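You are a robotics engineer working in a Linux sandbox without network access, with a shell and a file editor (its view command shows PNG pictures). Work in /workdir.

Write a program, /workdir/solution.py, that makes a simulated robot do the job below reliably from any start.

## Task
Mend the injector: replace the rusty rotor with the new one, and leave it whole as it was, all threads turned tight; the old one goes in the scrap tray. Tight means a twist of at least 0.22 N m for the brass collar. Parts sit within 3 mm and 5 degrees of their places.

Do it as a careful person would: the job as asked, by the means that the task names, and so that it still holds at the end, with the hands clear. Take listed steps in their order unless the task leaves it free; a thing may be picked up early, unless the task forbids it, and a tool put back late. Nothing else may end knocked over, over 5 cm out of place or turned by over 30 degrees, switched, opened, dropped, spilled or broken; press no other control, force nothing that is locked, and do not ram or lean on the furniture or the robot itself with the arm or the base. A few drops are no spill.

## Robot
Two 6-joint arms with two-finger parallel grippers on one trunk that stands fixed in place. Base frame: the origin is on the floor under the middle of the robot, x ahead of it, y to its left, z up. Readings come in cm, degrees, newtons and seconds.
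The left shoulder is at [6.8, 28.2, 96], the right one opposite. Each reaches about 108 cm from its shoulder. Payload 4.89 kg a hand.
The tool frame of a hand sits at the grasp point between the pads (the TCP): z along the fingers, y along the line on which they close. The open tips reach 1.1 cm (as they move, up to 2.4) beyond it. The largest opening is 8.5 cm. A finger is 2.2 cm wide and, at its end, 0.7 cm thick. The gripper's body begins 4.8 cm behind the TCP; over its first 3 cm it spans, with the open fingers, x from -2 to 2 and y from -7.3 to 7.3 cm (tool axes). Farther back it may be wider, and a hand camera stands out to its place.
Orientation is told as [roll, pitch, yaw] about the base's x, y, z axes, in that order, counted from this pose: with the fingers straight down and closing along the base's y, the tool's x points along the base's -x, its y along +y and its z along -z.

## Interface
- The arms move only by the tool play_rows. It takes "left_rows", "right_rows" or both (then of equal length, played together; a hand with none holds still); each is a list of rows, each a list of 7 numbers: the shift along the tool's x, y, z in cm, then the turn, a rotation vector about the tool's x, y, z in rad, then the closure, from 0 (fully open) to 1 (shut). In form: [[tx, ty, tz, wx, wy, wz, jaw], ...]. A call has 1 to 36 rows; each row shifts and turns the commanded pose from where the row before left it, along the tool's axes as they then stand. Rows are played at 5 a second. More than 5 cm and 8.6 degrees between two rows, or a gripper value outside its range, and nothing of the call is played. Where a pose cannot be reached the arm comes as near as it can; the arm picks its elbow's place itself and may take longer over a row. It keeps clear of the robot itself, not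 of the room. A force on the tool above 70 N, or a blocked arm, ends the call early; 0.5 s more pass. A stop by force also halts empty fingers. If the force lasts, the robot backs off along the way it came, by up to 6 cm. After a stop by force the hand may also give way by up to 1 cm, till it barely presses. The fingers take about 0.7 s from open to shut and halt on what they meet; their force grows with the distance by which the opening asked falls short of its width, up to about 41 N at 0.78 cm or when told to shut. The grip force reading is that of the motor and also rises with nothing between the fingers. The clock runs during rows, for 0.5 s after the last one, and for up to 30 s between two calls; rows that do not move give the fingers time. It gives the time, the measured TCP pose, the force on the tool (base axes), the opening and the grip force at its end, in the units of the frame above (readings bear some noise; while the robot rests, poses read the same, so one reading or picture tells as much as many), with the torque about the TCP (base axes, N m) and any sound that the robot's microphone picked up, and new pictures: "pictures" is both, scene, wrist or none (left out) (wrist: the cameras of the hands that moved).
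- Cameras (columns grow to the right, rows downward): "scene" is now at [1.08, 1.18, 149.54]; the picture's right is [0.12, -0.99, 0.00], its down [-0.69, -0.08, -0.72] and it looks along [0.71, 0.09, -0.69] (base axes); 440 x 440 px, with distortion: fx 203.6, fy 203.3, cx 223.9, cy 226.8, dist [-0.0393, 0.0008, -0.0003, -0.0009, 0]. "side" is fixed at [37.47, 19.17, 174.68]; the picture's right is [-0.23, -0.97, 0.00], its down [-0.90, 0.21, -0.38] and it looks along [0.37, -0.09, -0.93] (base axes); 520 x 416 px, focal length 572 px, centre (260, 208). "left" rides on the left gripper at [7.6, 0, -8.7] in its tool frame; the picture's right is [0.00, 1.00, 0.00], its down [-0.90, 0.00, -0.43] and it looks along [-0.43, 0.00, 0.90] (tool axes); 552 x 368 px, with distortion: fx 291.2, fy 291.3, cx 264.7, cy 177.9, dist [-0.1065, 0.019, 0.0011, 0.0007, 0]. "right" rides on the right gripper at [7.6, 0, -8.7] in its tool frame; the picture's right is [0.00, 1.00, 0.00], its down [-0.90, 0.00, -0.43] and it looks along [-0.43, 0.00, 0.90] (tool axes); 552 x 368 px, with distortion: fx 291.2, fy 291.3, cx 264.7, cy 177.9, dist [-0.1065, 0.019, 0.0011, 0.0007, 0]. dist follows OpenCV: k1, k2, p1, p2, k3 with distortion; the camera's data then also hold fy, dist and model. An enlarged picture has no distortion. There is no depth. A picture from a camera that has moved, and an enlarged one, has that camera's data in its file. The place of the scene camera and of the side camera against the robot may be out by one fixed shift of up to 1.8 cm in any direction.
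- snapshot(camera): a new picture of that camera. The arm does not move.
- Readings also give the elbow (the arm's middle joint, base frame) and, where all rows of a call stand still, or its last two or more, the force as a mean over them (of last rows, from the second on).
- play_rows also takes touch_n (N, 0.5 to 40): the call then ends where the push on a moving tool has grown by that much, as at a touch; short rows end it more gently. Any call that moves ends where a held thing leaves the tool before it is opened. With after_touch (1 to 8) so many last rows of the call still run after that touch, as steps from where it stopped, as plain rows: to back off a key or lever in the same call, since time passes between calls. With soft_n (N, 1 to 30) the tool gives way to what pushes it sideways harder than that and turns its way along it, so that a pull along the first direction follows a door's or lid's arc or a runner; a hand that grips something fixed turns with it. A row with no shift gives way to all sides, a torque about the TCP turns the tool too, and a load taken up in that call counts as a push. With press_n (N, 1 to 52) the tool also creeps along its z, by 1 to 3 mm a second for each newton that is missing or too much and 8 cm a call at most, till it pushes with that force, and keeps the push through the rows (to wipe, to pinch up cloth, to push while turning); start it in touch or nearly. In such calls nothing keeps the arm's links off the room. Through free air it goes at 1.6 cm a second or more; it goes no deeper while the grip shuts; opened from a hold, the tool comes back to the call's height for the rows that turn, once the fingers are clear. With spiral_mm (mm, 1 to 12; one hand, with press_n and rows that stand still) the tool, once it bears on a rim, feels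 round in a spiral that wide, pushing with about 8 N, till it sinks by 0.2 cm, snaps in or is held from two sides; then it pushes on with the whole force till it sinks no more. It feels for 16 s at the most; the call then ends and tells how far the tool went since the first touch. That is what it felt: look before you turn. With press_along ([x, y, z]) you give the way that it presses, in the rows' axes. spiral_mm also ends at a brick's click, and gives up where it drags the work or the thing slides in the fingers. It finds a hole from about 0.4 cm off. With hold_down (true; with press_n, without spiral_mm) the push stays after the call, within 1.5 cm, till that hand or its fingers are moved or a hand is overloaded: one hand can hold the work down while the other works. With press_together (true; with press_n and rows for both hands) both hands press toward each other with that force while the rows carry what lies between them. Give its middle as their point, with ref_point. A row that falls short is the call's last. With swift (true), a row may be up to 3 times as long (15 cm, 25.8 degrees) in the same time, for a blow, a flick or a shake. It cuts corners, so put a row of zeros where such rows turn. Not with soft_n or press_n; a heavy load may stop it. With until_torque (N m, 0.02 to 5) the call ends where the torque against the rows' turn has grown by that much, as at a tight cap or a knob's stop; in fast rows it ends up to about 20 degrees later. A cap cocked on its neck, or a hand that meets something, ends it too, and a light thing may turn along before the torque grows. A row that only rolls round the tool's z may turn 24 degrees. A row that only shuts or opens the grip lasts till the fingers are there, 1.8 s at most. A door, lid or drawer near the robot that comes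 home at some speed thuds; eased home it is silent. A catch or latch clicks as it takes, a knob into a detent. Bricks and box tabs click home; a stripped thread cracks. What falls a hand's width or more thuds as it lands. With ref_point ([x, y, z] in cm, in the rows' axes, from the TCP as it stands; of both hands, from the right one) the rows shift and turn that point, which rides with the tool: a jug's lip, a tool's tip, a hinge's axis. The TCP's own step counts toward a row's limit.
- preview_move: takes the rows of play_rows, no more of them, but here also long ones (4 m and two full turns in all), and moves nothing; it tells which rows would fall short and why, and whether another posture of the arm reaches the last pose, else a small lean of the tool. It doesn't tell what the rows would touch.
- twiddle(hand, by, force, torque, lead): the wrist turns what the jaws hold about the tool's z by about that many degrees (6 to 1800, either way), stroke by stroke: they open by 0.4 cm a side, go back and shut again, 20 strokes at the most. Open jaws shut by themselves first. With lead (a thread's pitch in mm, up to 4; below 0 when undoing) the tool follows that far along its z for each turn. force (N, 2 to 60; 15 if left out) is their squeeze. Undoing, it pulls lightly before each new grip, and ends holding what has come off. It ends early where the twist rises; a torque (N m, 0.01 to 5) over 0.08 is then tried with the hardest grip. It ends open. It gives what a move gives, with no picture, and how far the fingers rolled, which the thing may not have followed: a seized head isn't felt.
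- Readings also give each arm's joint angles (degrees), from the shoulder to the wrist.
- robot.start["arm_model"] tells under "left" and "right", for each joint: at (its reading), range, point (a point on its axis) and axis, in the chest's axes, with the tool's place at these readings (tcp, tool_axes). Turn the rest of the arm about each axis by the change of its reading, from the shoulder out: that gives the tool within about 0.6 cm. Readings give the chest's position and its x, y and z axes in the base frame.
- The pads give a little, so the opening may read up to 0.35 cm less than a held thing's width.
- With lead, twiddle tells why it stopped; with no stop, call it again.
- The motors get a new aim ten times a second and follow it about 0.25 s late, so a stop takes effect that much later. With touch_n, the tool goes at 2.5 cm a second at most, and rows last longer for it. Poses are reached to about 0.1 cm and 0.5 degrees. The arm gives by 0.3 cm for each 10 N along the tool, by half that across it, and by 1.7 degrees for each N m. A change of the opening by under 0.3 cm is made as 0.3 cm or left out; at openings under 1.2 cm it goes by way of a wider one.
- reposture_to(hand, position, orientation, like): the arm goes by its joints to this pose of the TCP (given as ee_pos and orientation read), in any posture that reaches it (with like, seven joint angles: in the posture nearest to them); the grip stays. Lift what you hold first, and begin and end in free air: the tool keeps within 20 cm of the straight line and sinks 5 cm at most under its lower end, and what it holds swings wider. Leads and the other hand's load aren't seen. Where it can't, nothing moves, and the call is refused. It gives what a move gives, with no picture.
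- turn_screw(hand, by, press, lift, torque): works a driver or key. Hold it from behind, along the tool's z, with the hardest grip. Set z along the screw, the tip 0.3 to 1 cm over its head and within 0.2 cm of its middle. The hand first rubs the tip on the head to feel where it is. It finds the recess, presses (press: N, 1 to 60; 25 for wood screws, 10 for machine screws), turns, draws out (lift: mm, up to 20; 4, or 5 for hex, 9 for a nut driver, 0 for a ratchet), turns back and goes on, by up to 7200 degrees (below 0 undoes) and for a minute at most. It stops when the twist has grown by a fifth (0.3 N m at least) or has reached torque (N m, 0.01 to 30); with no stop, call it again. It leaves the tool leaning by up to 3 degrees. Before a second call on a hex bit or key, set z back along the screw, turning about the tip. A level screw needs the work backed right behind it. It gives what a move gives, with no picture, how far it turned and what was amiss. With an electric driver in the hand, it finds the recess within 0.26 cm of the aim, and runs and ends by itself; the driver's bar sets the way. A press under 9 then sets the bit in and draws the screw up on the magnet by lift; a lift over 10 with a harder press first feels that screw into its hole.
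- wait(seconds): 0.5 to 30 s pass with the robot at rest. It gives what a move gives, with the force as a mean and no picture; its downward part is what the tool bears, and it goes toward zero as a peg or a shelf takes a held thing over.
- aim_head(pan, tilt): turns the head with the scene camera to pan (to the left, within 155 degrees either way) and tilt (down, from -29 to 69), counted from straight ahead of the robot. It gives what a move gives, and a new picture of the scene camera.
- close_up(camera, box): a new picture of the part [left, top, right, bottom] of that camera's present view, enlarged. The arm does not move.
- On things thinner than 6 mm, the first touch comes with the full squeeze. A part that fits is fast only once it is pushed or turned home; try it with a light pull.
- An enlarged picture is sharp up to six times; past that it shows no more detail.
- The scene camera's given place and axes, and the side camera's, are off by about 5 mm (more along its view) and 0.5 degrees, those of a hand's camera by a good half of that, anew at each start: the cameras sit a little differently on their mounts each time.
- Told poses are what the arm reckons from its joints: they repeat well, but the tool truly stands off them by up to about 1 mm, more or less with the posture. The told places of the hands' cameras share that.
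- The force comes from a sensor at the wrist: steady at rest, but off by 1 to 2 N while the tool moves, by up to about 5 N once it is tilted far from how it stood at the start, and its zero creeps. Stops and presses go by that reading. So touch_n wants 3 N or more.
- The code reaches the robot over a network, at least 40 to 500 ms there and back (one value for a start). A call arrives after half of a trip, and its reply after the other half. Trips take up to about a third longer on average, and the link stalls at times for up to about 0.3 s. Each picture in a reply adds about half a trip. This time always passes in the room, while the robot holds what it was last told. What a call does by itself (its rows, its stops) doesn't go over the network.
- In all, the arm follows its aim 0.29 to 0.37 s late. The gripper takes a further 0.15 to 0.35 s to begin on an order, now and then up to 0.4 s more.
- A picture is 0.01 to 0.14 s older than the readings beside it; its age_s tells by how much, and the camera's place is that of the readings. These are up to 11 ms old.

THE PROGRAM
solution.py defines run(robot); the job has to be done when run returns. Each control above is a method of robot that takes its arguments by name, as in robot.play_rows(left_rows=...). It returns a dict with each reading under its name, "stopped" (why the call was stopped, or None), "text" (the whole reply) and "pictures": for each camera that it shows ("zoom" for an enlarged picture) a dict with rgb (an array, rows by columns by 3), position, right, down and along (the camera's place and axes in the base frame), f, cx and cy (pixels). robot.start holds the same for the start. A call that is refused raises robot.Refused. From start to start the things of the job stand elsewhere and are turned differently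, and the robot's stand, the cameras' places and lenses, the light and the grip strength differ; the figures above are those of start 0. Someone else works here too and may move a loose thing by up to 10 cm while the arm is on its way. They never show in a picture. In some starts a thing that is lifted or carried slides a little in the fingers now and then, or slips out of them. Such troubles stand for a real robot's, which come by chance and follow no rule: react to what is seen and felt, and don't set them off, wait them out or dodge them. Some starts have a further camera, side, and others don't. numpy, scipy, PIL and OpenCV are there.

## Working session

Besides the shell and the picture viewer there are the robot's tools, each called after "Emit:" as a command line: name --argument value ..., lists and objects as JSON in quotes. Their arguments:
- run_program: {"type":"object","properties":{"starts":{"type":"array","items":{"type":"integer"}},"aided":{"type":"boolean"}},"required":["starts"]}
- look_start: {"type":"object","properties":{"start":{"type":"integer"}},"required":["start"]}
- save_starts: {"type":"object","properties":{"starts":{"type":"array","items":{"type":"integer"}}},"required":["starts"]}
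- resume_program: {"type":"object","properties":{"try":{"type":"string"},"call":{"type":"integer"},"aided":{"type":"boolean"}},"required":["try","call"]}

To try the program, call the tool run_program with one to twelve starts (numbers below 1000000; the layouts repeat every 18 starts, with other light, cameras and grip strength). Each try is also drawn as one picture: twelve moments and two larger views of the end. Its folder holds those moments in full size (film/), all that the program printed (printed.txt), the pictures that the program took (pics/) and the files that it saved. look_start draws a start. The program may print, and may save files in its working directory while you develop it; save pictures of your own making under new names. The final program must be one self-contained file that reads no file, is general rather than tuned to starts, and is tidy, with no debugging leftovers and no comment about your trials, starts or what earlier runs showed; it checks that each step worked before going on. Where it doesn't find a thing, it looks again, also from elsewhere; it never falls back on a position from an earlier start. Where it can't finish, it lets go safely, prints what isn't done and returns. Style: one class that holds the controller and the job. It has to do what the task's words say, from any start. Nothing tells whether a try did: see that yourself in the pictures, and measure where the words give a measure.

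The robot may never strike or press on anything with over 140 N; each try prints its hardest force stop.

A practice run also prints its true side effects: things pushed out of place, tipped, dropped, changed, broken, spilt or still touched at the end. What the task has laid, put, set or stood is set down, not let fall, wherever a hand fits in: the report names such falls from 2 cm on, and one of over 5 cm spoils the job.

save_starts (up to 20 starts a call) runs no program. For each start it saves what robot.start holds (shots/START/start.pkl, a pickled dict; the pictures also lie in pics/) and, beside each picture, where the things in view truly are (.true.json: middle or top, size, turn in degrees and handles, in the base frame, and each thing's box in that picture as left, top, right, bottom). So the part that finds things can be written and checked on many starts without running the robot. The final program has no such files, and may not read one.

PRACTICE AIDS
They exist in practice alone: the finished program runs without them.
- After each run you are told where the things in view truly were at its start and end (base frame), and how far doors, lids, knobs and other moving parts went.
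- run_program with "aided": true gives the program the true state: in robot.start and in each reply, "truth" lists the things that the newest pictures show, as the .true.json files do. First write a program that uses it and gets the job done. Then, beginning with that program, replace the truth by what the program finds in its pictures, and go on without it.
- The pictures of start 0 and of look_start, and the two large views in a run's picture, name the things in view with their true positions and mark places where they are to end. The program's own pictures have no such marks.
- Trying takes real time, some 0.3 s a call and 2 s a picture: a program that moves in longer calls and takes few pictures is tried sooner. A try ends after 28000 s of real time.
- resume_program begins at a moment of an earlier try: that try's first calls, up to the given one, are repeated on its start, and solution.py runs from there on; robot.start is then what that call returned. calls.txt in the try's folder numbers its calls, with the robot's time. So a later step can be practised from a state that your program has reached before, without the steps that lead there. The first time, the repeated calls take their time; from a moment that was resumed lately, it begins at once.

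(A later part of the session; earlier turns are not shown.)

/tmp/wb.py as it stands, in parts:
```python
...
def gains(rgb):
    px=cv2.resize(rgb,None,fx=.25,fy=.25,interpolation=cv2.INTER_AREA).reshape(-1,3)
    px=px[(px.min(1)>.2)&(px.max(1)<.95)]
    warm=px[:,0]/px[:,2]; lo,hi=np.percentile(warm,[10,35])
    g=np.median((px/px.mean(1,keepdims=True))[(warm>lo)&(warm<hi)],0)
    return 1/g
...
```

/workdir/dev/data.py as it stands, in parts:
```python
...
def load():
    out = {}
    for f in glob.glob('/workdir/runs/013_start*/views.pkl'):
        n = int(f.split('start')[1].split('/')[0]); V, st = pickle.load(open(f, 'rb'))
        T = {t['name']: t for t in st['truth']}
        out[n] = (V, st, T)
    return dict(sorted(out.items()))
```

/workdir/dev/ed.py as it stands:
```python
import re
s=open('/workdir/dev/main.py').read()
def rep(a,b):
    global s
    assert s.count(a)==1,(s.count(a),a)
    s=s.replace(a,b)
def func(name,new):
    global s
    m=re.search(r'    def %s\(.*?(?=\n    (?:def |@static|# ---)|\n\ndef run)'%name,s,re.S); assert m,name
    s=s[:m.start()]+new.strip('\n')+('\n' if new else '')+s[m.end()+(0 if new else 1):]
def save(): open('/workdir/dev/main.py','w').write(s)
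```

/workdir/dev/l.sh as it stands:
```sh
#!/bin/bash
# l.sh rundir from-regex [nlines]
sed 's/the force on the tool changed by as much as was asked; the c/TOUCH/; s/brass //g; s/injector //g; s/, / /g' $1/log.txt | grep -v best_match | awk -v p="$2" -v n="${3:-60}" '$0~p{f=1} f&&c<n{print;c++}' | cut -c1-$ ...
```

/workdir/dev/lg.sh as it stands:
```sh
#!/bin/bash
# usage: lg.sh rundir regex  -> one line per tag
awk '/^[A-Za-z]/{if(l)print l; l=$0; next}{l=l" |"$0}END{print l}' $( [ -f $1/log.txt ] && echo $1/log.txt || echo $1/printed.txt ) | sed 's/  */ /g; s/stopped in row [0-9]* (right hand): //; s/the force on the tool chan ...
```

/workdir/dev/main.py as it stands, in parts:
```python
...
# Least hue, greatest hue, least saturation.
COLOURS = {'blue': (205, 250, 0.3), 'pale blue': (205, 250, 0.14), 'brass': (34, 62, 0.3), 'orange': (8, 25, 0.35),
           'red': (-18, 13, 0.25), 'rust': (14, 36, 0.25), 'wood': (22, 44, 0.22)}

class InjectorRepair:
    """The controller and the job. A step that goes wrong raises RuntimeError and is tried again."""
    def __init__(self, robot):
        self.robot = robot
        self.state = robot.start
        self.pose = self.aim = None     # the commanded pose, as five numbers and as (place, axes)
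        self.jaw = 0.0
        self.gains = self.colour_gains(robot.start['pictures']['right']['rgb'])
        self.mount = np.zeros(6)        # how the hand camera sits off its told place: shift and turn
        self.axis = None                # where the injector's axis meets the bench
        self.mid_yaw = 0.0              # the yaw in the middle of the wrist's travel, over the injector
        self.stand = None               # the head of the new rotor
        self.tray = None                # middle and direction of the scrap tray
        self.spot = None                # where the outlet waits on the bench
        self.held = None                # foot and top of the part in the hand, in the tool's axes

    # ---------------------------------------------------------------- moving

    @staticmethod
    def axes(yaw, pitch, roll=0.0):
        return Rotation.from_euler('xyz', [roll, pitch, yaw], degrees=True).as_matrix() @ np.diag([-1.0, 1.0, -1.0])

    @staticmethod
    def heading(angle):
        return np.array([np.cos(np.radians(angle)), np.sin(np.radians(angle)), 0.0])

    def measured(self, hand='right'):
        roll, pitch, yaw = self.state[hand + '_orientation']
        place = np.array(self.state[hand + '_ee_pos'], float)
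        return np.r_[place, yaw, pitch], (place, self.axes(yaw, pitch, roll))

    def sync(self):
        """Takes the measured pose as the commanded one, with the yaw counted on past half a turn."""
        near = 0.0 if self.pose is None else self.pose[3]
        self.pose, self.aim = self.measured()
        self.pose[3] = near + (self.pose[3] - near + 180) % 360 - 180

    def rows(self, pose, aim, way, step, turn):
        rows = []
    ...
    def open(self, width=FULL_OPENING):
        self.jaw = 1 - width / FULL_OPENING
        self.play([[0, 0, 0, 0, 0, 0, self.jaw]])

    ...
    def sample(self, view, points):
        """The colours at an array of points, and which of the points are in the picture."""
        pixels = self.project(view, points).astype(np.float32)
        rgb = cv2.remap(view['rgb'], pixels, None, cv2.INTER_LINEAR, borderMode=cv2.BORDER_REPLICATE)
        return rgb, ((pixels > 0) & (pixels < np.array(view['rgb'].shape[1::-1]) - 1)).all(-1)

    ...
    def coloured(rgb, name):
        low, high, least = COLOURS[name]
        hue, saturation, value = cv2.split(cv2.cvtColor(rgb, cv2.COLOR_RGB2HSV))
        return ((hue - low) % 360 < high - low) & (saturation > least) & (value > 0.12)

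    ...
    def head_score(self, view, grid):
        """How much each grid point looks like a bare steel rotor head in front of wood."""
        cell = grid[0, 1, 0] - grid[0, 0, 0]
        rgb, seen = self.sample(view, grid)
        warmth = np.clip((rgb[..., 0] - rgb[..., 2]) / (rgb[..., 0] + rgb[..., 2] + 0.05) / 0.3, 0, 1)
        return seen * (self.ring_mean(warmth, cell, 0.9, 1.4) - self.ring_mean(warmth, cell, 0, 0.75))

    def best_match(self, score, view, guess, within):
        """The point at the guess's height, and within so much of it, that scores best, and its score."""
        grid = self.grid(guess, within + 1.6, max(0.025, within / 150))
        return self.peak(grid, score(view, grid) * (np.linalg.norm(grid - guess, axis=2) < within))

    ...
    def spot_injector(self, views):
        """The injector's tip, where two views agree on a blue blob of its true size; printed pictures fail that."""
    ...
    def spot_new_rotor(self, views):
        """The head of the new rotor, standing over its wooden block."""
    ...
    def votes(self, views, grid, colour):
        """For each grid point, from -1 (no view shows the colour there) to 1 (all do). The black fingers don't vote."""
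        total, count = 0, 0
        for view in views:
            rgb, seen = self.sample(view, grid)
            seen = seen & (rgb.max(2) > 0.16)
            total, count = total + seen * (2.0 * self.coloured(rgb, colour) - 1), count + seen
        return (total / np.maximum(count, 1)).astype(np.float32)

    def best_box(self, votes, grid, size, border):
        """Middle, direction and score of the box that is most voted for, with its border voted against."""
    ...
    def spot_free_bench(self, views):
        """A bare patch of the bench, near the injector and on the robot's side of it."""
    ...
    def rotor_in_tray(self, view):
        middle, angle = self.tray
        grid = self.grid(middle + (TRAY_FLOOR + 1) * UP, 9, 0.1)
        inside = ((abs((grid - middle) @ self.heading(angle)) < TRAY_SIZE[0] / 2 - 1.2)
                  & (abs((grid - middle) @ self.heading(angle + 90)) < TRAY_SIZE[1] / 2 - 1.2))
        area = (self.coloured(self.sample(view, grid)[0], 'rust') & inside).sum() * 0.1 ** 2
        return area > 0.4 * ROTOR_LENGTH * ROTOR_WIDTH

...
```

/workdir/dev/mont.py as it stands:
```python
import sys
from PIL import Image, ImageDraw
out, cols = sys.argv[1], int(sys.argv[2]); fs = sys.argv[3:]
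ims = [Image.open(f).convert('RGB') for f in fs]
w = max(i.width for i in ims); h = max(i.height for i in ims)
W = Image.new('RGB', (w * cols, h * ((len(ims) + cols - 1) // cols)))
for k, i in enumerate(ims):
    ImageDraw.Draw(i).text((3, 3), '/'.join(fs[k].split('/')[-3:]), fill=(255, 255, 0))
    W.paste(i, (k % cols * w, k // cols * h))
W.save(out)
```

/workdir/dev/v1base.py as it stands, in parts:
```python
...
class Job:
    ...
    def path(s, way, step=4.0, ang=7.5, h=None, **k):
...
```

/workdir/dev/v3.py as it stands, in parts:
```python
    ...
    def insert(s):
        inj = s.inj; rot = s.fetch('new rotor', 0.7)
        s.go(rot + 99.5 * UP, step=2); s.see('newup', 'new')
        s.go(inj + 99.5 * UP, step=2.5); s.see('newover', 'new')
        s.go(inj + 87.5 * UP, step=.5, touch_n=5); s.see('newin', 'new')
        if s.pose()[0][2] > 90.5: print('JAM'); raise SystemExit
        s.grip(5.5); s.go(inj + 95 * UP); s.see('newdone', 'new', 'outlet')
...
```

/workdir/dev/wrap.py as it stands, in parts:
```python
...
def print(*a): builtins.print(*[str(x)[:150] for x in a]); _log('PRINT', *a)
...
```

```bash
cd /workdir; cat > dev/off.py <<'E'
# offline helpers: pictures of a run + the layout's true places
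import sys, glob, json, re, numpy as np, cv2, importlib
sys.path.insert(0, '/workdir/dev')
import main
np.set_printoptions(precision=2, suppress=True, linewidth=220)
def layout(n):
    T = {}
    for f in glob.glob(f'/workdir/shots/{n % 18}/pics/000_*.true.json'):
        T.update({t['name']: t for t in json.load(open(f))['things']})
    return T
def pic(f):
    p = json.load(open(f[:-4] + '.json')); p['rgb'] = cv2.imread(f)[:, :, ::-1].copy(); p['file'] = f
    return p
def pics(run): return [pic(f) for f in sorted(glob.glob(f'{run}/pics/*_right.png'))]
class Fake:
    def __init__(s, p): s.start = {'pictures': {'right': p}}
def job(run):
    P = pics(run); J = main.InjectorRepair(Fake(P[0])); n = int(run.rstrip('/').split('start')[1]); T = layout(n)
    J.axis = np.r_[T['injector outlet']['centre'][:2], 74.0]; J.stand = np.r_[T['new rotor']['centre'][:2], 85.2]
    return J, P, T
E
python3 - <<'E'
exec(open('/workdir/dev/ed.py').read())
rep("""        self.jaw = 0.0
""", """        self.jaw = 0.0
        self.gains = self.colour_gains(robot.start['pictures']['right']['rgb'])
""")
rep('''    @staticmethod
    def view(picture):
        return {'rgb': cv2.GaussianBlur(picture['rgb'].astype(np.float32) / 255, (0, 0), 0.7),
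''', '''    @staticmethod
    def colour_gains(rgb):
        """What evens out the camera's cast and brightness: the cooler part of the room, floor and paper, is grey."""
        pixels = cv2.blur(rgb.astype(np.float32) / 255, (5, 5))[::4, ::4].reshape(-1, 3)
        level = np.percentile(pixels.max(1), 70)
        pixels = pixels[(pixels.min(1) > 0.38 * level) & (pixels.max(1) < 0.95)]
        cool = pixels[np.argsort(pixels[:, 0] / pixels[:, 2])[len(pixels) // 10:len(pixels) * 7 // 20]]
        return 0.55 / level / np.median(cool / cool.mean(1, keepdims=True), 0)

    def view(self, picture):
        rgb = np.minimum(picture['rgb'] * self.gains, 255 * self.gains.min()).astype(np.float32) / 255
        return {'rgb': cv2.GaussianBlur(rgb, (0, 0), 0.7),
''')
save()
E
cat > /tmp/cs.py <<'E'
import sys; sys.path.insert(0,'/workdir/dev')
from off import *
def hs(c):
    h=cv2.cvtColor(c.reshape(-1,1,3).astype(np.float32),cv2.COLOR_RGB2HSV)[:,0]; h[:,0]=(h[:,0]+60)%360-60; return h
for run in sys.argv[1:]:
    J,P,T=job(run); acc={k:[] for k in ('blue','brass','orange','trayfl','trayrim','wood','block','head')}
    for p in P[2:14]:
        v=J.view(p); tip=J.axis+17.4*main.UP
        facing=np.degrees(np.arctan2(*(v['eye']-tip)[1::-1])); rim=np.array([J.heading(facing+a) for a in np.linspace(-50,50,9)])
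        circ=np.array([J.heading(a) for a in range(0,360,20)])
        tr=np.array(T['worm scrap']['top']); a=T['scrap tray']['yaw']
        pts=dict(blue=[tip+1.1*circ],brass=[tip+r*rim-d*main.UP for r,d in((2.7,5.2),(2.7,6))],orange=[tip+2.6*rim-d*main.UP for d in np.arange(10.5,14)],
          trayfl=[[tr+x*J.heading(a)+y*J.heading(a+90) for x in(-4,0,4) for y in(-2,0,2)]],trayrim=[[tr+(0,0,2)+x*J.heading(a)+y*J.heading(a+90) for x in(-4,0,4) for y in(-4.6,4.6)]],
          wood=[J.axis+(-14,5,0)+3*circ],block=[J.stand-(0,0,7.7)+2.4*circ],head=[J.stand+.3*circ])
        for k,q in pts.items():
            c,s=J.sample(v,np.array(q)); c=c[s&(c.max(2)>.13)]
            if len(c)>3: acc[k].append(np.median(hs(c),0))
    print(run[5:],'g',J.gains,' '.join('%s %d %.2f %.2f|'%(k,*np.median(x,0)) for k,x in acc.items() if x))
E
python3 /tmp/cs.py runs/016_*
```

```text
016_start0 g [1.2  1.21 1.31] blue 221 0.64 0.66| brass 36 0.68 0.39| orange 19 0.63 0.39| trayfl -1 0.40 0.81| trayrim 1 0.67 0.52| wood 31 0.40 0.61| block 36 0.33 0.65| head 216 0.08 0.32|Traceback (most recent call last):
  File "/tmp/cs.py", line 11, in <module>
    tr=np.array(T['worm scrap']['top']); a=T['scrap tray']['yaw']
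                                           ~^^^^^^^^^^^^^^
KeyError: 'scrap tray'
```

```bash
cd /workdir; python3 - <<'E'
s=open('dev/off.py').read()
s=s.replace("    return T\n","    i = np.array(T['new rotor']['centre']) + (10.2, 10.95, 0)\n    T.setdefault('injector outlet', {'centre': [i[0], i[1], 88.6]}); T.setdefault('scrap tray', {'centre': [i[0]-1.4, i[1]+19.1, 75.7], 'yaw': -133}); T.setdefault('worm scrap', {'top': [i[0]-1.4, i[1]+19.1, 74.4]})\n    return T\n",1)
open('dev/off.py','w').write(s)
E
python3 /tmp/cs.py runs/016_* runs/015_*
```

```text
016_start0 g [1.2  1.21 1.31] blue 221 0.64 0.66| brass 36 0.68 0.39| orange 19 0.63 0.39| trayfl -1 0.40 0.81| trayrim 1 0.67 0.52| wood 31 0.40 0.61| block 36 0.33 0.65| head 216 0.08 0.32|
016_start13 g [1.02 1.09 1.2 ] blue 221 0.65 0.66| brass 37 0.70 0.41| orange 20 0.65 0.42| trayfl -1 0.42 0.79| trayrim 1 0.66 0.52| wood 31 0.39 0.60| block 36 0.34 0.63| head 33 0.11 0.35|
016_start24 g [0.77 0.97 1.13] blue 223 0.55 0.62| brass 33 0.78 0.35| orange 21 0.76 0.37| trayfl -4 0.39 0.72| trayrim 1 0.66 0.48| wood 32 0.37 0.54| block 37 0.30 0.58| head 108 0.07 0.43|
016_start25 g [1.11 1.16 1.29] blue 222 0.63 0.54| brass 34 0.65 0.34| orange 19 0.67 0.38| trayfl -1 0.39 0.73| trayrim 1 0.60 0.53| wood 31 0.40 0.56| block 36 0.34 0.59| head 217 0.05 0.31|
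016_start26 g [0.95 1.04 1.14] blue 221 0.63 0.55| brass 33 0.66 0.35| orange 20 0.65 0.38| trayfl -3 0.39 0.73| trayrim 2 0.66 0.45| wood 31 0.39 0.53| block 37 0.33 0.54| head 154 0.08 0.29|
016_start27 g [1.06 1.03 1.09] blue 221 0.61 0.60| brass 34 0.67 0.41| orange 20 0.56 0.44| trayfl 0 0.39 0.79| trayrim 5 0.58 0.57| wood 32 0.39 0.62| block 37 0.33 0.64| head 37 0.15 0.38|
016_start28 g [1.16 1.19 1.28] blue 221 0.67 0.59| brass 32 0.54 0.38| orange 19 0.66 0.41| trayfl 0 0.40 0.83| trayrim 4 0.63 0.54| wood 31 0.40 0.63| block 36 0.34 0.66| head 210 0.04 0.32|
016_start29 g [0.88 0.89 0.95] blue 221 0.61 0.60| brass 33 0.67 0.36| orange 19 0.65 0.36| trayfl -2 0.37 0.73| trayrim 1 0.64 0.48| wood 32 0.38 0.55| block 37 0.33 0.58| head 125 0.07 0.29|
016_start30 g [1.07 1.16 1.32] blue 221 0.67 0.60| brass 34 0.74 0.36| orange 20 0.70 0.36| trayfl -3 0.42 0.77| trayrim 2 0.69 0.48| wood 31 0.39 0.56| block 36 0.34 0.60| head 218 0.06 0.29|
016_start31 g [0.87 0.96 1.09] blue 219 0.40 0.58| brass 38 0.64 0.40| orange 20 0.61 0.39| trayfl -1 0.38 0.77| trayrim 9 0.42 0.55| wood 32 0.39 0.59| block 36 0.33 0.61| head 31 0.26 0.46|
016_start5 g [1.12 1.16 1.28] blue 222 0.62 0.36| brass 22 0.48 0.31| orange 18 0.50 0.34| trayfl -3 0.40 0.72| trayrim 2 0.45 0.51| wood 31 0.39 0.56| block 36 0.33 0.59| head 32 0.09 0.29|
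016_start7 g [0.93 0.97 1.05] blue 221 0.63 0.55| brass 34 0.72 0.35| orange 20 0.66 0.36| trayfl 0 0.39 0.71| trayrim 2 0.67 0.44| wood 31 0.40 0.54| block 37 0.34 0.58| head 218 0.05 0.32|
015_start0 g [1.2  1.21 1.31] blue 221 0.64 0.66| brass 36 0.68 0.39| orange 19 0.64 0.39| trayfl -1 0.40 0.81| trayrim 2 0.67 0.51| wood 31 0.40 0.61| block 36 0.33 0.66| head 218 0.06 0.32|
015_start2 g [0.88 0.92 1.01] blue 221 0.64 0.59| brass 31 0.54 0.37| orange 19 0.60 0.42| trayfl -2 0.39 0.78| trayrim 3 0.58 0.53| wood 33 0.38 0.59| block 37 0.33 0.58| head 219 0.06 0.31|
015_start5 g [1.12 1.16 1.28] blue 222 0.62 0.36| brass 22 0.47 0.32| orange 19 0.45 0.35| trayfl -3 0.40 0.72| trayrim 0 0.51 0.51| wood 31 0.39 0.56| block 36 0.33 0.57| head 33 0.10 0.29|
015_start8 g [1.16 1.25 1.37] blue 222 0.66 0.53| brass 33 0.71 0.35| orange 19 0.68 0.37| trayfl -2 0.40 0.75| trayrim 2 0.68 0.47| wood 31 0.40 0.56| block 37 0.34 0.57| head 212 0.09 0.31|
```

```bash
cd /workdir; grep -n -E "snapshot" runs/016_start25/log.txt | awk '{print $1,$2}' | tail -32 | tr '\n' ';'; ls runs/016_start25/pics/*_right.png | tail -32 | xargs -n1 basename | tr '\n' ' '
```

```text
59:61 snap<look<find_injector;62:65 snap<look<find_injector;65:69 snap<look<find_injector;68:73 snap<look<find_injector;71:77 snap<look<find_injector;90:81 snap<look<survey<find_the_rest;93:85 snap<look<survey<find_the_rest;96:89 snap<look<survey<find_the_rest;135:122 snap<look<survey<put_outlet_aside;138:126 snap<look<survey<put_outlet_aside;141:130 snap<look<survey<put_outlet_aside;145:134 snap<look<locate_outlet<put_outlet_aside;150:138 snap<look<locate_outlet<put_outlet_aside;153:142 snap<look<locate_outlet<put_outlet_aside;156:146 snap<look<locate_outlet<put_outlet_aside;177:162 snap<look<locate_outlet<put_outlet_aside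;181:166 snap<look<locate_outlet<put_outlet_aside;184:170 snap<look<locate_outlet<put_outlet_aside;187:174 snap<look<locate_outlet<put_outlet_aside;203:187 snap<scrap_old_rotor;213:195 snap<scrap_old_rotor;217:199 snap<look<take_new_rotor<fit_new_rotor;220:203 snap<look<take_new_rotor<fit_new_rotor;223:207 snap<look<take_new_rotor<fit_new_rotor;253:231 snap<look<locate_outlet<put_outlet_back;257:235 snap<look<locate_outlet<put_outlet_back;260:239 snap<look<locate_outlet<put_outlet_back;263:243 snap<look<locate_outlet<put_outlet_back;284:259 snap<look<locate_outlet<put_outlet_back;289:263 snap<look<locate_outlet<put_outlet_back;292:267 snap<look<locate_outlet<put_outlet_back;295:271 snap<look<locate_outlet<put_outlet_back;070_right.png 075_right.png 080_right.png 085_right.png 089_right.png 095_right.png 099_right.png 104_right.png 145_right.png 150_right.png 154_right.png 158_right.png 163_right.png 167_right.png 172_right.png 190_right.png 194_right.png 199_right.png 203_right.png 218_right.png 226_right.png 231_right.png 235_right.png 239_right.png 266_right.png 270_right.png 275_right.png 279_right.png 296_right.png 300_right.png 305_right.png 309_right.png 
```

```bash
cd /workdir; P=runs/016_start25/pics; python3 dev/mont.py /tmp/m.png 3 $P/190_right.png $P/203_right.png $P/218_right.png $P/226_right.png $P/239_right.png $P/296_right.png
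```

```text
(no output)
```

View /tmp/m.png

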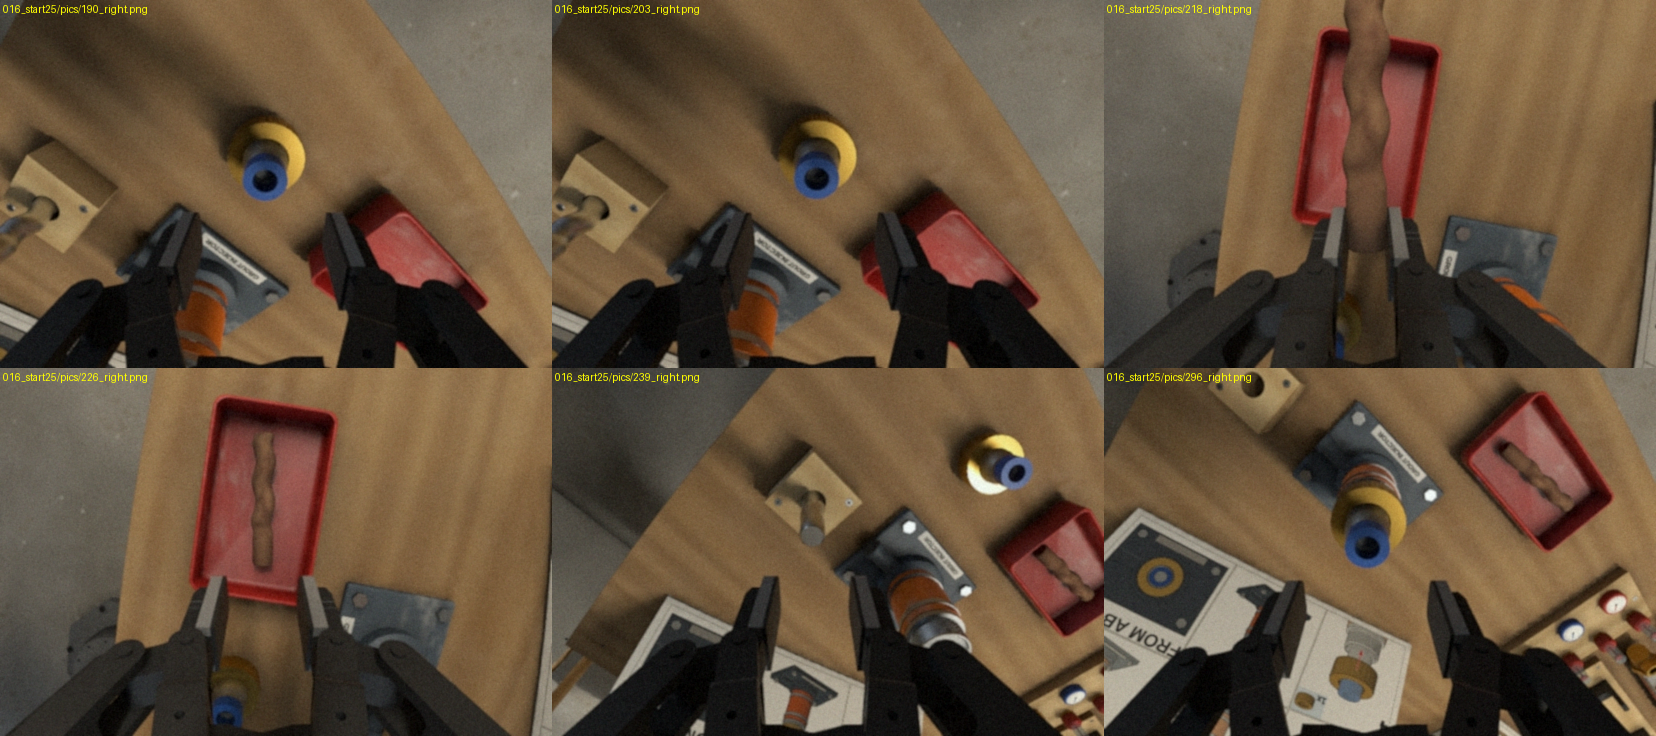

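```bash
cd /workdir; cat >> dev/off.py <<'E'
def tagged(run):
    """pictures with the context string of the log"""
    ctx = [l.split()[1] for l in open(run + '/log.txt') if ' snapshot' in l]
    P = pics(run)[1:]
    return list(zip(ctx, P))
E
python3 - <<'E'
exec(open('/workdir/dev/ed.py').read())
rep("""COLOURS = {'blue': (205, 250, 0.3), 'pale blue': (205, 250, 0.14), 'brass': (34, 62, 0.3), 'orange': (8, 25, 0.35),
           'red': (-18, 13, 0.25), 'rust': (14, 36, 0.25), 'wood': (22, 44, 0.22)}""",
"""COLOURS = {'blue': (208, 245, 0.32), 'pale blue': (208, 245, 0.16), 'brass': (28, 64, 0.4), 'orange': (8, 26, 0.4),
           'red': (-20, 12, 0.2), 'rust': (14, 40, 0.18), 'wood': (22, 50, 0.16)}""")
rep("/ (rgb[..., 0] + rgb[..., 2] + 0.05) / 0.3, 0, 1)","/ (rgb[..., 0] + rgb[..., 2] + 0.05) / 0.2, 0, 1)")
rep('''        """For each grid point, from -1 (no view shows the colour there) to 1 (all do). The black fingers don't vote."""''',
'''        """For each grid point, from -1 (no view shows the colour there) to 1 (all do). The dark fingers don't vote."""''')
rep("seen = seen & (rgb.max(2) > 0.16)","seen = seen & ((rgb.max(2) > 0.36) | (np.ptp(rgb, axis=2) > 0.08))")
save()
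E
cat > /tmp/t1.py <<'E'
import sys; sys.path.insert(0,'/workdir/dev')
from off import *
U=main.UP
for run in sys.argv[1:]:
    J,P,T=job(run); TP=tagged(run); out=[run[5:]]
    S=[J.view(p) for c,p in TP if c=='snap<find_injector']
    for k in range(2,len(S)+1):
        tip=J.spot_injector(S[:k])
        if tip is not None: break
    out.append(f'inj@{k} {None if tip is None else tip-J.axis-17.4*U}')
    V=[J.view(p) for c,p in TP if 'find_the_rest' in c][:3]
    if V:
        grid=J.grid(J.axis+2.45*U,45,.3); m,a,s=J.best_box(J.votes(V,grid,'red'),grid,main.TRAY_SIZE,2.0); out.append('tray %s %d %.2f'%((m-T['scrap tray']['centre'])[:2],a,s)); J.tray=(np.r_[m[:2],74],a)
        h=J.spot_new_rotor(V); out.append(f'rot {None if h is None else (h-J.stand)[:2]}'); out.append(f'spot {(J.spot_free_bench(V)-J.axis)[:2]}')
        out.append('head '+' '.join('%.2f'%J.best_match(J.head_score,J.view(p),J.stand,1.5)[1] for c,p in TP if 'take_new' in c)[:14])
        W=[J.view(p) for c,p in TP if c=='snap<scrap_old_rotor']
        if W:
            v=W[-1]; g=J.grid(J.tray[0]+1.4*U,3,.1); rgb=J.sample(v,g)[0]; hsv=cv2.cvtColor(rgb,cv2.COLOR_RGB2HSV); m=J.coloured(rgb,'rust')
            out.append('rust %s %s'%(np.percentile(hsv[m],[5,50,95],axis=0).T.ravel() if m.any() else '',J.rotor_in_tray(v)))
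    print(' '.join(out))
E
python3 /tmp/t1.py runs/016_*
```

```text
016_start0 inj@3 [ 0.12 -0.03 -0.35] tray [0.2 0.1] 48 0.83 rot [-0.15 -0.2 ] spot [-14.1   6.3] head 0.91 0.63 0.92 rust [16.46 20.95 23.    0.39  0.4   0.42  0.42  0.51  0.59] True
016_start13 inj@2 [-0.02 -0.19 -0.13] tray [-0.1   0.45] 48 0.79 rot [-0.45 -0.25] spot [-14.1   6.6] head 0.90 0.62 0.91 rust [16.48 20.91 22.98  0.38  0.4   0.42  0.39  0.49  0.6 ] True
016_start24 inj@2 [ 0.24  0.15 -0.29]
016_start25 inj@2 [ 1.74  0.   -2.53] tray [ 0.2 -0.4] 48 0.86 rot [-0.15  0.05] spot [-14.1   6. ] head 0.87 0.73 0.86 rust [16.32 20.81 23.5   0.39  0.41  0.44  0.36  0.44  0.51] True
016_start26 inj@2 [-0.05 -0.13 -0.11] tray [ 0.2  -0.15] 48 0.84 rot [ 0.   -0.25] spot [-14.1   6. ] head 0.89 0.61 0.91 rust [16.31 20.45 22.59  0.38  0.39  0.42  0.34  0.43  0.49] True
016_start27 inj@3 [-0.15 -0.6  -0.03] tray [-0.1  -0.75] 48 0.84 rot [-0.15 -0.55] spot [-14.1   5.7] head 0.89 0.66 0.90 rust [16.05 21.03 23.88  0.39  0.41  0.43  0.36  0.45  0.54] True
016_start28 inj@2 [ 0.83 -0.3  -0.35] tray [ 0.5 -0.2] 48 0.81 rot [ 0.25 -0.1 ] spot [-13.2   6.6] head 0.91 0.62 0.92 rust [16.09 21.77 24.6   0.39  0.41  0.44  0.37  0.49  0.59] True
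016_start29 inj@2 [-0.08  0.18  0.06] tray [0.2 0.2] 48 0.83 rot [-0.15  0.35] spot [-14.1   6.6] head 0.89 0.67 0.92 rust [16.   20.91 24.05  0.37  0.38  0.41  0.38  0.49  0.58] True
016_start30 inj@3 [-0.31  0.06  0.42] tray [0.2 0.2] 48 0.80 rot [-0.15 -0.1 ] spot [-13.5   6.9] head  rust [18.24 21.66 24.52  0.38  0.4   0.42  0.39  0.47  0.57] True
016_start31 inj@2 [-0.18  0.82 -0.37] tray [-0.4   0.75] 48 0.83 rot [-0.45  0.65] spot [-14.4   7.2] head 0.87 0.70 0.90 rust [16.05 20.7  23.47  0.38  0.4   0.43  0.4   0.5   0.56] True
016_start5 inj@2 [ 0.68 -0.14  0.19] tray [1.1 0.1] 48 0.79 rot [ 0.45 -0.35] spot [-12.9   6.6] head 0.89 0.50 0.91 rust [15.99 20.98 23.48  0.37  0.39  0.41  0.35  0.45  0.52] True
016_start7 inj@3 [ 0.2   0.04 -0.47] tray [0.2 0.2] 48 0.82 rot [-0.3   0.05] spot [-14.1   6.3] head 0.89 0.71 0.90 rust [16.43 20.98 23.31  0.39  0.41  0.43  0.33  0.42  0.48] True
```

```bash
cd /workdir
cat dev/slips.sh; grep -n "snap<" runs/016_start30/log.txt | awk '/scrap_old/' | sed 's/.*snapshot//' | grep -o "rusty rotor[^|]*" ; grep -h PRINT runs/016_*/log.txt | sort | uniq -c; dev/l.sh runs/016_start30 draw_old 70 170 | grep -v "^   =" | cut -c1-175 | head -60
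```

```text
for d in "$@"; do echo "== $d"; dev/lg.sh $d 'LOST2|MOVED|STOP|REACH|JAM' | sed 's/ F \[.*gf [0-9.]*//; s/ rel \[[^]]*\]//g; s/the held thing.*/left/' | cut -c1-400; dev/lg.sh $d 'gripped|lift|carried|rusty|pulled|over|newup|newover|outletup|outletover' | python3 -c "
import sys,re
o=[];last=None
for l in sys.stdin:
    m=re.search(r'\| (outlet|rusty rotor|new rotor) \[.*?tilt (\d+) .*?rel \[(.*?)\]',l)
    if m:
        tag=l.split()[0]; v=[float(x) for x in m[3].split()]; t=int(m[2]); t=90-t if t>60 else t
        if tag in('gripped','rusty'): last=(v,t)
        elif last and (max(abs(a-b) for a,b in zip(v,last[0]))>.35 or abs(t-last[1])>2): o.append(f'SLIDE {tag} {m[1]} {last} -> {v} {t}')
if o: print('\n'.join(o))"; done
rusty rotor [79.8, 16.3, 88.4] y146.0 t90 
rusty rotor [66.5, 6.2, 103.0] y-113.0 t70 
rusty rotor [59.6, -2.8, 103.1] y-113.0 t70 
rusty rotor [66.6, -11.8, 103.1] y-113.0 t70 
rusty rotor [80.2, 17.0, 88.0] y138.0 t84 
rusty rotor [66.7, 6.2, 102.6] y-121.0 t63 
rusty rotor [59.7, -2.8, 102.7] y-120.0 t64 
rusty rotor [66.7, -11.8, 102.6] y-120.0 t64 
rusty rotor [80.5, 16.9, 87.9] y138.0 t84 
rusty rotor [66.8, 6.2, 102.7] y-121.0 t63 
rusty rotor [59.7, -2.8, 102.6] y-121.0 t63 
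rusty rotor [66.6, -11.8, 102.6] y-121.0 t63 
rusty rotor [80.3, 16.9, 87.9] y137.0 t83 
rusty rotor [66.8, 6.2, 102.6] y-121.0 t63 
rusty rotor [59.7, -2.9, 102.6] y-121.0 t63 
rusty rotor [66.8, -11.8, 102.6] y-121.0 t63 
rusty rotor [80.4, 17.0, 88.0] y137.0 t83 
rusty rotor [66.7, 6.1, 102.5] y-122.0 t63 
rusty rotor [59.8, -2.9, 102.6] y-121.0 t63 
      1 PRINT Not done: find the injector; find the new rotor, the tray and a free place; undo the collar; put the outlet and the collar aside; lay the rusty rotor in the scrap tray; fit the new rotor; put the outlet and the collar back; tighten the collar
      1 PRINT Not done: lay the rusty rotor in the scrap tray; fit the new rotor; put the outlet and the collar back; tighten the collar
     10 PRINT The injector is mended.
      4 PRINT find the injector: the injector is not in sight
      1 PRINT find the injector: the outlet's tip is not in sight
      2 PRINT fit the new rotor: stopped in row 4 (right hand): the held thing left the tool
      1 PRINT fit the new rotor: stopped in row 5 (right hand): the held thing left the tool
      2 PRINT lay the rusty rotor in the scrap tray: stopped in row 5 (right hand): the held thing left the tool
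      2 PRINT lay the rusty rotor in the scrap tray: the fingers did not close on the rusty rotor
      1 PRINT lay the rusty rotor in the scrap tray: the scrap tray does not stay in its place
138 open<draw_old_rotor<scrap_old_rotor t 190.4 [67.95 3.78 86.64] [0.1 0.0 -0.2] F [0.4 -0.4 -0.2] T [0.06 0.06 0.01] w 4.52 gf 0.0 q 26.6  
139 move<draw_old_rotor<scrap_old_rotor t 194.5 [75.56 -3.37 90.02] [-0.2 -70.1 5.3] F [1.6 -5.1 0.8] T [0.16 0.18 0.67] w 4.52 gf 0.0 q 6.9  
140 rest<take<draw_old_rotor<scrap_old_rotor t 195.4 [75.55 -3.36 90.02] [-0.3 -70.0 5.4] F [1.5 -5.2 0.7] T [0.17 0.17 0.68] w 4.52 gf 0.1 q 6.9  
141 move<take<draw_old_rotor<scrap_old_rotor t 198.4 [80.33 -2.93 88.26] [-0.3 -70.0 5.4] F [0.7 -4.4 0.8] T [0.13 0.13 0.55] w 4.52 gf 0.0 q 6.4  
142 open<grasp<take<draw_old_rotor<scrap_old_rotor t 200.4 [80.33 -2.93 88.26] [-0.2 -70.0 5.3] F [0.6 -4.5 0.7] T [0.16 0.13 0.57] w 1.76 gf 36.0 q 6.4  
143 move<take<draw_old_rotor<scrap_old_rotor t 201.9 [80.25 -2.92 89.75] [-0.3 -70.0 5.4] F [1.6 -4.9 -2.1] T [0.16 0.06 0.63] w 1.76 gf 35.7 q 6.4  
144 move<draw_old_rotor<scrap_old_rotor t 204.1 [80.33 -2.91 99.44] [-0.3 -69.9 5.4] F [2.0 -4.5 -2.0] T [0.18 0.12 0.59] w 1.76 gf 36.1 q 6.4  
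145 reachable<way_to_lay<scrap_old_rotor PREVIEW right hand would fall short: row 5 6 7 8 9 10 (row 5: joint 3 at its end (1 is at the shoulder); short by 2.6 cm and 15.0
147 move<scrap_old_rotor t 211.2 [76.75 11.67 89.56] [0.2 19.9 -123.7] F [1.0 -0.4 -0.1] T [-0.11 0.25 0.06] w 1.76 gf 35.5 q 151.1  
148 rest<snap<scrap_old_rotor t 212.1 [76.74 11.67 89.54] [-0.1 20.1 -124.3] F [1.3 -0.6 -0.4] T [-0.06 0.28 0.07] w 1.76 gf 35.8 q 151.6  
149 snap<scrap_old_rotor snapshot | new rotor [71.1 -13.8 79.6] y-135.0 t0 | outlet [67.9 3.7 76.8] y-135.0 t0 | collar [67.8 3.7 75.1] y128.0 t0 | rusty rotor [79.8 16.3
151 move<travel<look<survey<scrap_old_rotor t 217.5 [71.46 6.2 106.07] [-0.1 0.0 0.1] F [0.1 0.9 -2.9] T [-0.11 -0.05 -0.01] w 1.76 gf 35.6 q 26.8  
152 rest<snap<look<survey<scrap_old_rotor t 218.5 [71.46 6.19 106.03] [-0.1 0.1 0.0] F [0.3 0.8 -2.9] T [-0.11 -0.04 -0.01] w 1.76 gf 35.6 q 26.9  
153 snap<look<survey<scrap_old_rotor snapshot | new rotor [71.1 -13.8 79.6] y-135.0 t0 | outlet [67.9 3.7 76.8] y-135.0 t0 | collar [67.8 3.7 75.1] y128.0 t0 | rusty roto
155 move<travel<look<survey<scrap_old_rotor t 220.5 [64.46 -2.88 106.07] [-0.1 0.1 0.0] F [0.4 0.1 -1.6] T [0.0 -0.03 0.0] w 1.76 gf 35.8 q 22.8  
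156 rest<snap<look<survey<scrap_old_rotor t 221.4 [64.46 -2.85 106.07] [-0.1 0.1 0.0] F [0.3 0.0 -1.5] T [0.01 -0.06 0.0] w 1.76 gf 35.9 q 22.9  
157 snap<look<survey<scrap_old_rotor snapshot | new rotor [71.1 -13.8 79.6] y-135.0 t0 | outlet [67.9 3.7 76.8] y-135.0 t0 | collar [67.8 3.7 75.1] y128.0 t0 | rusty roto
159 move<travel<look<survey<scrap_old_rotor t 223.4 [71.47 -11.83 106.03] [-0.2 0.1 0.0] F [0.2 0.2 -1.8] T [-0.03 -0.05 0.0] w 1.76 gf 35.9 q 14.0  
160 rest<snap<look<survey<scrap_old_rotor t 224.3 [71.46 -11.8 106.05] [-0.1 0.1 0.0] F [0.4 0.1 -1.9] T [-0.02 -0.03 0.01] w 1.76 gf 35.7 q 14.1  
161 snap<look<survey<scrap_old_rotor snapshot | new rotor [71.1 -13.8 79.6] y-135.0 t0 | outlet [67.9 3.7 76.8] y-135.0 t0 | collar [67.8 3.7 75.1] y128.0 t0 | rusty roto
162 reachable<way_to_lay<scrap_old_rotor PREVIEW right hand would fall short: row 2 3 4 5 6 7 8 (row 2: joint 3 at its end (1 is at the shoulder); short by 1.1 cm and 1.0
164 move<scrap_old_rotor t 230.6 [77.24 12.28 89.61] [-0.1 20.1 -123.7] F [2.4 -1.8 -0.5] T [0.12 0.42 0.16] w 1.76 gf 36.1 q 151.2  
165 rest<snap<scrap_old_rotor t 231.5 [77.23 12.31 89.65] [0.0 20.2 -123.5] F [2.1 -2.2 -0.7] T [0.17 0.37 0.16] w 1.76 gf 35.7 q 151.0  
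166 snap<scrap_old_rotor snapshot | new rotor [71.1 -13.8 79.6] y-135.0 t0 | outlet [67.9 3.7 76.8] y-135.0 t0 | collar [67.8 3.7 75.1] y128.0 t0 | rusty rotor [80.2 17.0
168 move<travel<look<survey<scrap_old_rotor t 236.9 [71.33 6.14 106.02] [0.0 -0.3 -0.3] F [0.7 0.0 -1.8] T [-0.02 0.01 0.0] w 1.76 gf 35.2 q 27.2  
169 rest<snap<look<survey<scrap_old_rotor t 237.8 [71.34 6.14 106.02] [0.0 -0.3 -0.3] F [0.6 0.2 -1.8] T [-0.04 0.0 0.01] w 1.76 gf 35.6 q 27.3  
170 snap<look<survey<scrap_old_rotor snapshot | new rotor [71.1 -13.8 79.6] y-135.0 t0 | outlet [67.9 3.7 76.8] y-135.0 t0 | collar [67.8 3.7 75.1] y128.0 t0 | rusty roto
172 move<travel<look<survey<scrap_old_rotor t 239.8 [64.45 -2.86 106.1] [0.0 0.2 0.1] F [0.5 0.6 -2.0] T [-0.07 -0.02 0.01] w 1.76 gf 35.6 q 22.7  
173 rest<snap<look<survey<scrap_old_rotor t 240.7 [64.44 -2.83 106.1] [0.0 0.2 0.1] F [0.5 0.5 -1.7] T [-0.05 -0.02 0.01] w 1.76 gf 35.4 q 22.7  
174 snap<look<survey<scrap_old_rotor snapshot | new rotor [71.1 -13.8 79.6] y-135.0 t0 | outlet [67.9 3.7 76.8] y-135.0 t0 | collar [67.8 3.7 75.1] y128.0 t0 | rusty roto
176 move<travel<look<survey<scrap_old_rotor t 242.7 [71.45 -11.89 106.02] [0.0 0.2 0.1] F [0.1 0.3 -2.2] T [-0.05 -0.08 -0.01] w 1.76 gf 36.5 q 13.8  
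177 rest<snap<look<survey<scrap_old_rotor t 243.7 [71.43 -11.87 106.03] [0.0 0.2 0.1] F [0.0 0.4 -2.0] T [-0.07 -0.08 -0.01] w 1.76 gf 35.7 q 13.9  
178 snap<look<survey<scrap_old_rotor snapshot | new rotor [71.1 -13.8 79.6] y-135.0 t0 | outlet [67.9 3.7 76.8] y-135.0 t0 | collar [67.8 3.7 75.1] y128.0 t0 | rusty roto
179 reachable<way_to_lay<scrap_old_rotor PREVIEW right hand would fall short: row 2 3 4 5 6 7 8 (row 2: joint 3 at its end (1 is at the shoulder); short by 1.1 cm and 1.0
181 move<scrap_old_rotor t 250.3 [77.41 12.22 89.54] [0.3 20.2 -124.0] F [1.2 -0.8 -0.7] T [-0.03 0.26 0.07] w 1.76 gf 35.8 q 151.6  
182 rest<snap<scrap_old_rotor t 251.2 [77.41 12.21 89.58] [0.3 20.2 -124.0] F [1.2 -0.9 -0.8] T [-0.02 0.26 0.07] w 1.76 gf 35.5 q 151.6  
183 snap<scrap_old_rotor snapshot | new rotor [71.1 -13.8 79.6] y-135.0 t0 | outlet [67.9 3.7 76.8] y-135.0 t0 | collar [67.8 3.7 75.1] y128.0 t0 | rusty rotor [80.5 16.9
185 move<travel<look<survey<scrap_old_rotor t 256.6 [71.51 6.16 106.15] [0.0 0.0 0.1] F [0.4 -0.4 -2.6] T [0.06 -0.02 0.0] w 1.76 gf 35.4 q 26.8  
186 rest<snap<look<survey<scrap_old_rotor t 257.5 [71.51 6.14 106.12] [0.0 0.0 0.0] F [0.5 -0.3 -2.4] T [0.05 -0.02 0.0] w 1.76 gf 36.1 q 26.8  
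187 snap<look<survey<scrap_old_rotor snapshot | new rotor [71.1 -13.8 79.6] y-135.0 t0 | outlet [67.9 3.7 76.8] y-135.0 t0 | collar [67.8 3.7 75.1] y128.0 t0 | rusty roto
189 move<travel<look<survey<scrap_old_rotor t 259.5 [64.4 -2.84 106.04] [-0.1 0.0 0.0] F [0.8 1.0 -2.3] T [-0.13 0.04 0.02] w 1.76 gf 35.6 q 22.9  
190 rest<snap<look<survey<scrap_old_rotor t 260.4 [64.4 -2.81 106.03] [0.0 0.0 0.0] F [0.6 1.0 -2.4] T [-0.14 0.04 0.02] w 1.76 gf 35.9 q 22.9  
191 snap<look<survey<scrap_old_rotor snapshot | new rotor [71.1 -13.8 79.6] y-135.0 t0 | outlet [67.9 3.7 76.8] y-135.0 t0 | collar [67.8 3.7 75.1] y128.0 t0 | rusty roto
193 move<travel<look<survey<scrap_old_rotor t 262.4 [71.33 -11.84 106.01] [-0.1 0.0 0.0] F [0.1 1.0 -2.0] T [-0.15 -0.06 0.01] w 1.76 gf 36.4 q 14.0  
194 rest<snap<look<survey<scrap_old_rotor t 263.4 [71.33 -11.82 106.02] [-0.1 0.0 0.0] F [0.3 0.8 -1.8] T [-0.12 -0.04 0.0] w 1.76 gf 36.0 q 14.1  
195 snap<look<survey<scrap_old_rotor snapshot | new rotor [71.1 -13.8 79.6] y-135.0 t0 | outlet [67.9 3.7 76.8] y-135.0 t0 | collar [67.8 3.7 75.1] y128.0 t0 | rusty roto
196 reachable<way_to_lay<scrap_old_rotor PREVIEW right hand would fall short: row 2 3 4 5 6 7 8 (row 2: joint 3 at its end (1 is at the shoulder); short by 1.1 cm and 1.0
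198 move<scrap_old_rotor t 269.9 [77.28 12.24 89.56] [-0.2 20.0 -124.1] F [0.6 -1.1 -1.0] T [0.03 0.17 0.07] w 1.76 gf 35.3 q 151.6  
199 rest<snap<scrap_old_rotor t 270.8 [77.3 12.23 89.6] [-0.2 20.1 -124.1] F [0.6 -0.5 -1.3] T [-0.05 0.16 0.06] w 1.76 gf 35.9 q 151.6  
200 snap<scrap_old_rotor snapshot | new rotor [71.1 -13.8 79.6] y-135.0 t0 | outlet [67.9 3.7 76.8] y-135.0 t0 | collar [67.8 3.7 75.1] y128.0 t0 | rusty rotor [80.3 16.9
202 move<travel<look<survey<scrap_old_rotor t 276.2 [71.44 6.18 106.11] [0.0 0.0 0.0] F [0.1 -0.3 -2.2] T [0.05 -0.05 0.0] w 1.76 gf 35.9 q 26.9  
203 rest<snap<look<survey<scrap_old_rotor t 277.1 [71.45 6.19 106.09] [0.0 0.0 -0.1] F [0.3 -0.2 -2.2] T [0.03 -0.02 0.01] w 1.76 gf 35.6 q 27.0  
204 snap<look<survey<scrap_old_rotor snapshot | new rotor [71.1 -13.8 79.6] y-135.0 t0 | outlet [67.9 3.7 76.8] y-135.0 t0 | collar [67.8 3.7 75.1] y128.0 t0 | rusty roto
206 move<travel<look<survey<scrap_old_rotor t 279.1 [64.38 -2.91 106.05] [0.0 0.0 -0.1] F [0.0 -0.2 -2.7] T [0.03 -0.08 0.0] w 1.76 gf 35.9 q 23.0  
207 rest<snap<look<survey<scrap_old_rotor t 280.1 [64.38 -2.91 106.02] [0.0 0.0 -0.1] F [0.0 -0.1 -2.7] T [0.02 -0.07 0.01] w 1.76 gf 35.7 q 22.9  
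208 snap<look<survey<scrap_old_rotor snapshot | new rotor [71.1 -13.8 79.6] y-135.0 t0 | outlet [67.9 3.7 76.8] y-135.0 t0 | collar [67.8 3.7 75.1] y128.0 t0 | rusty roto
```

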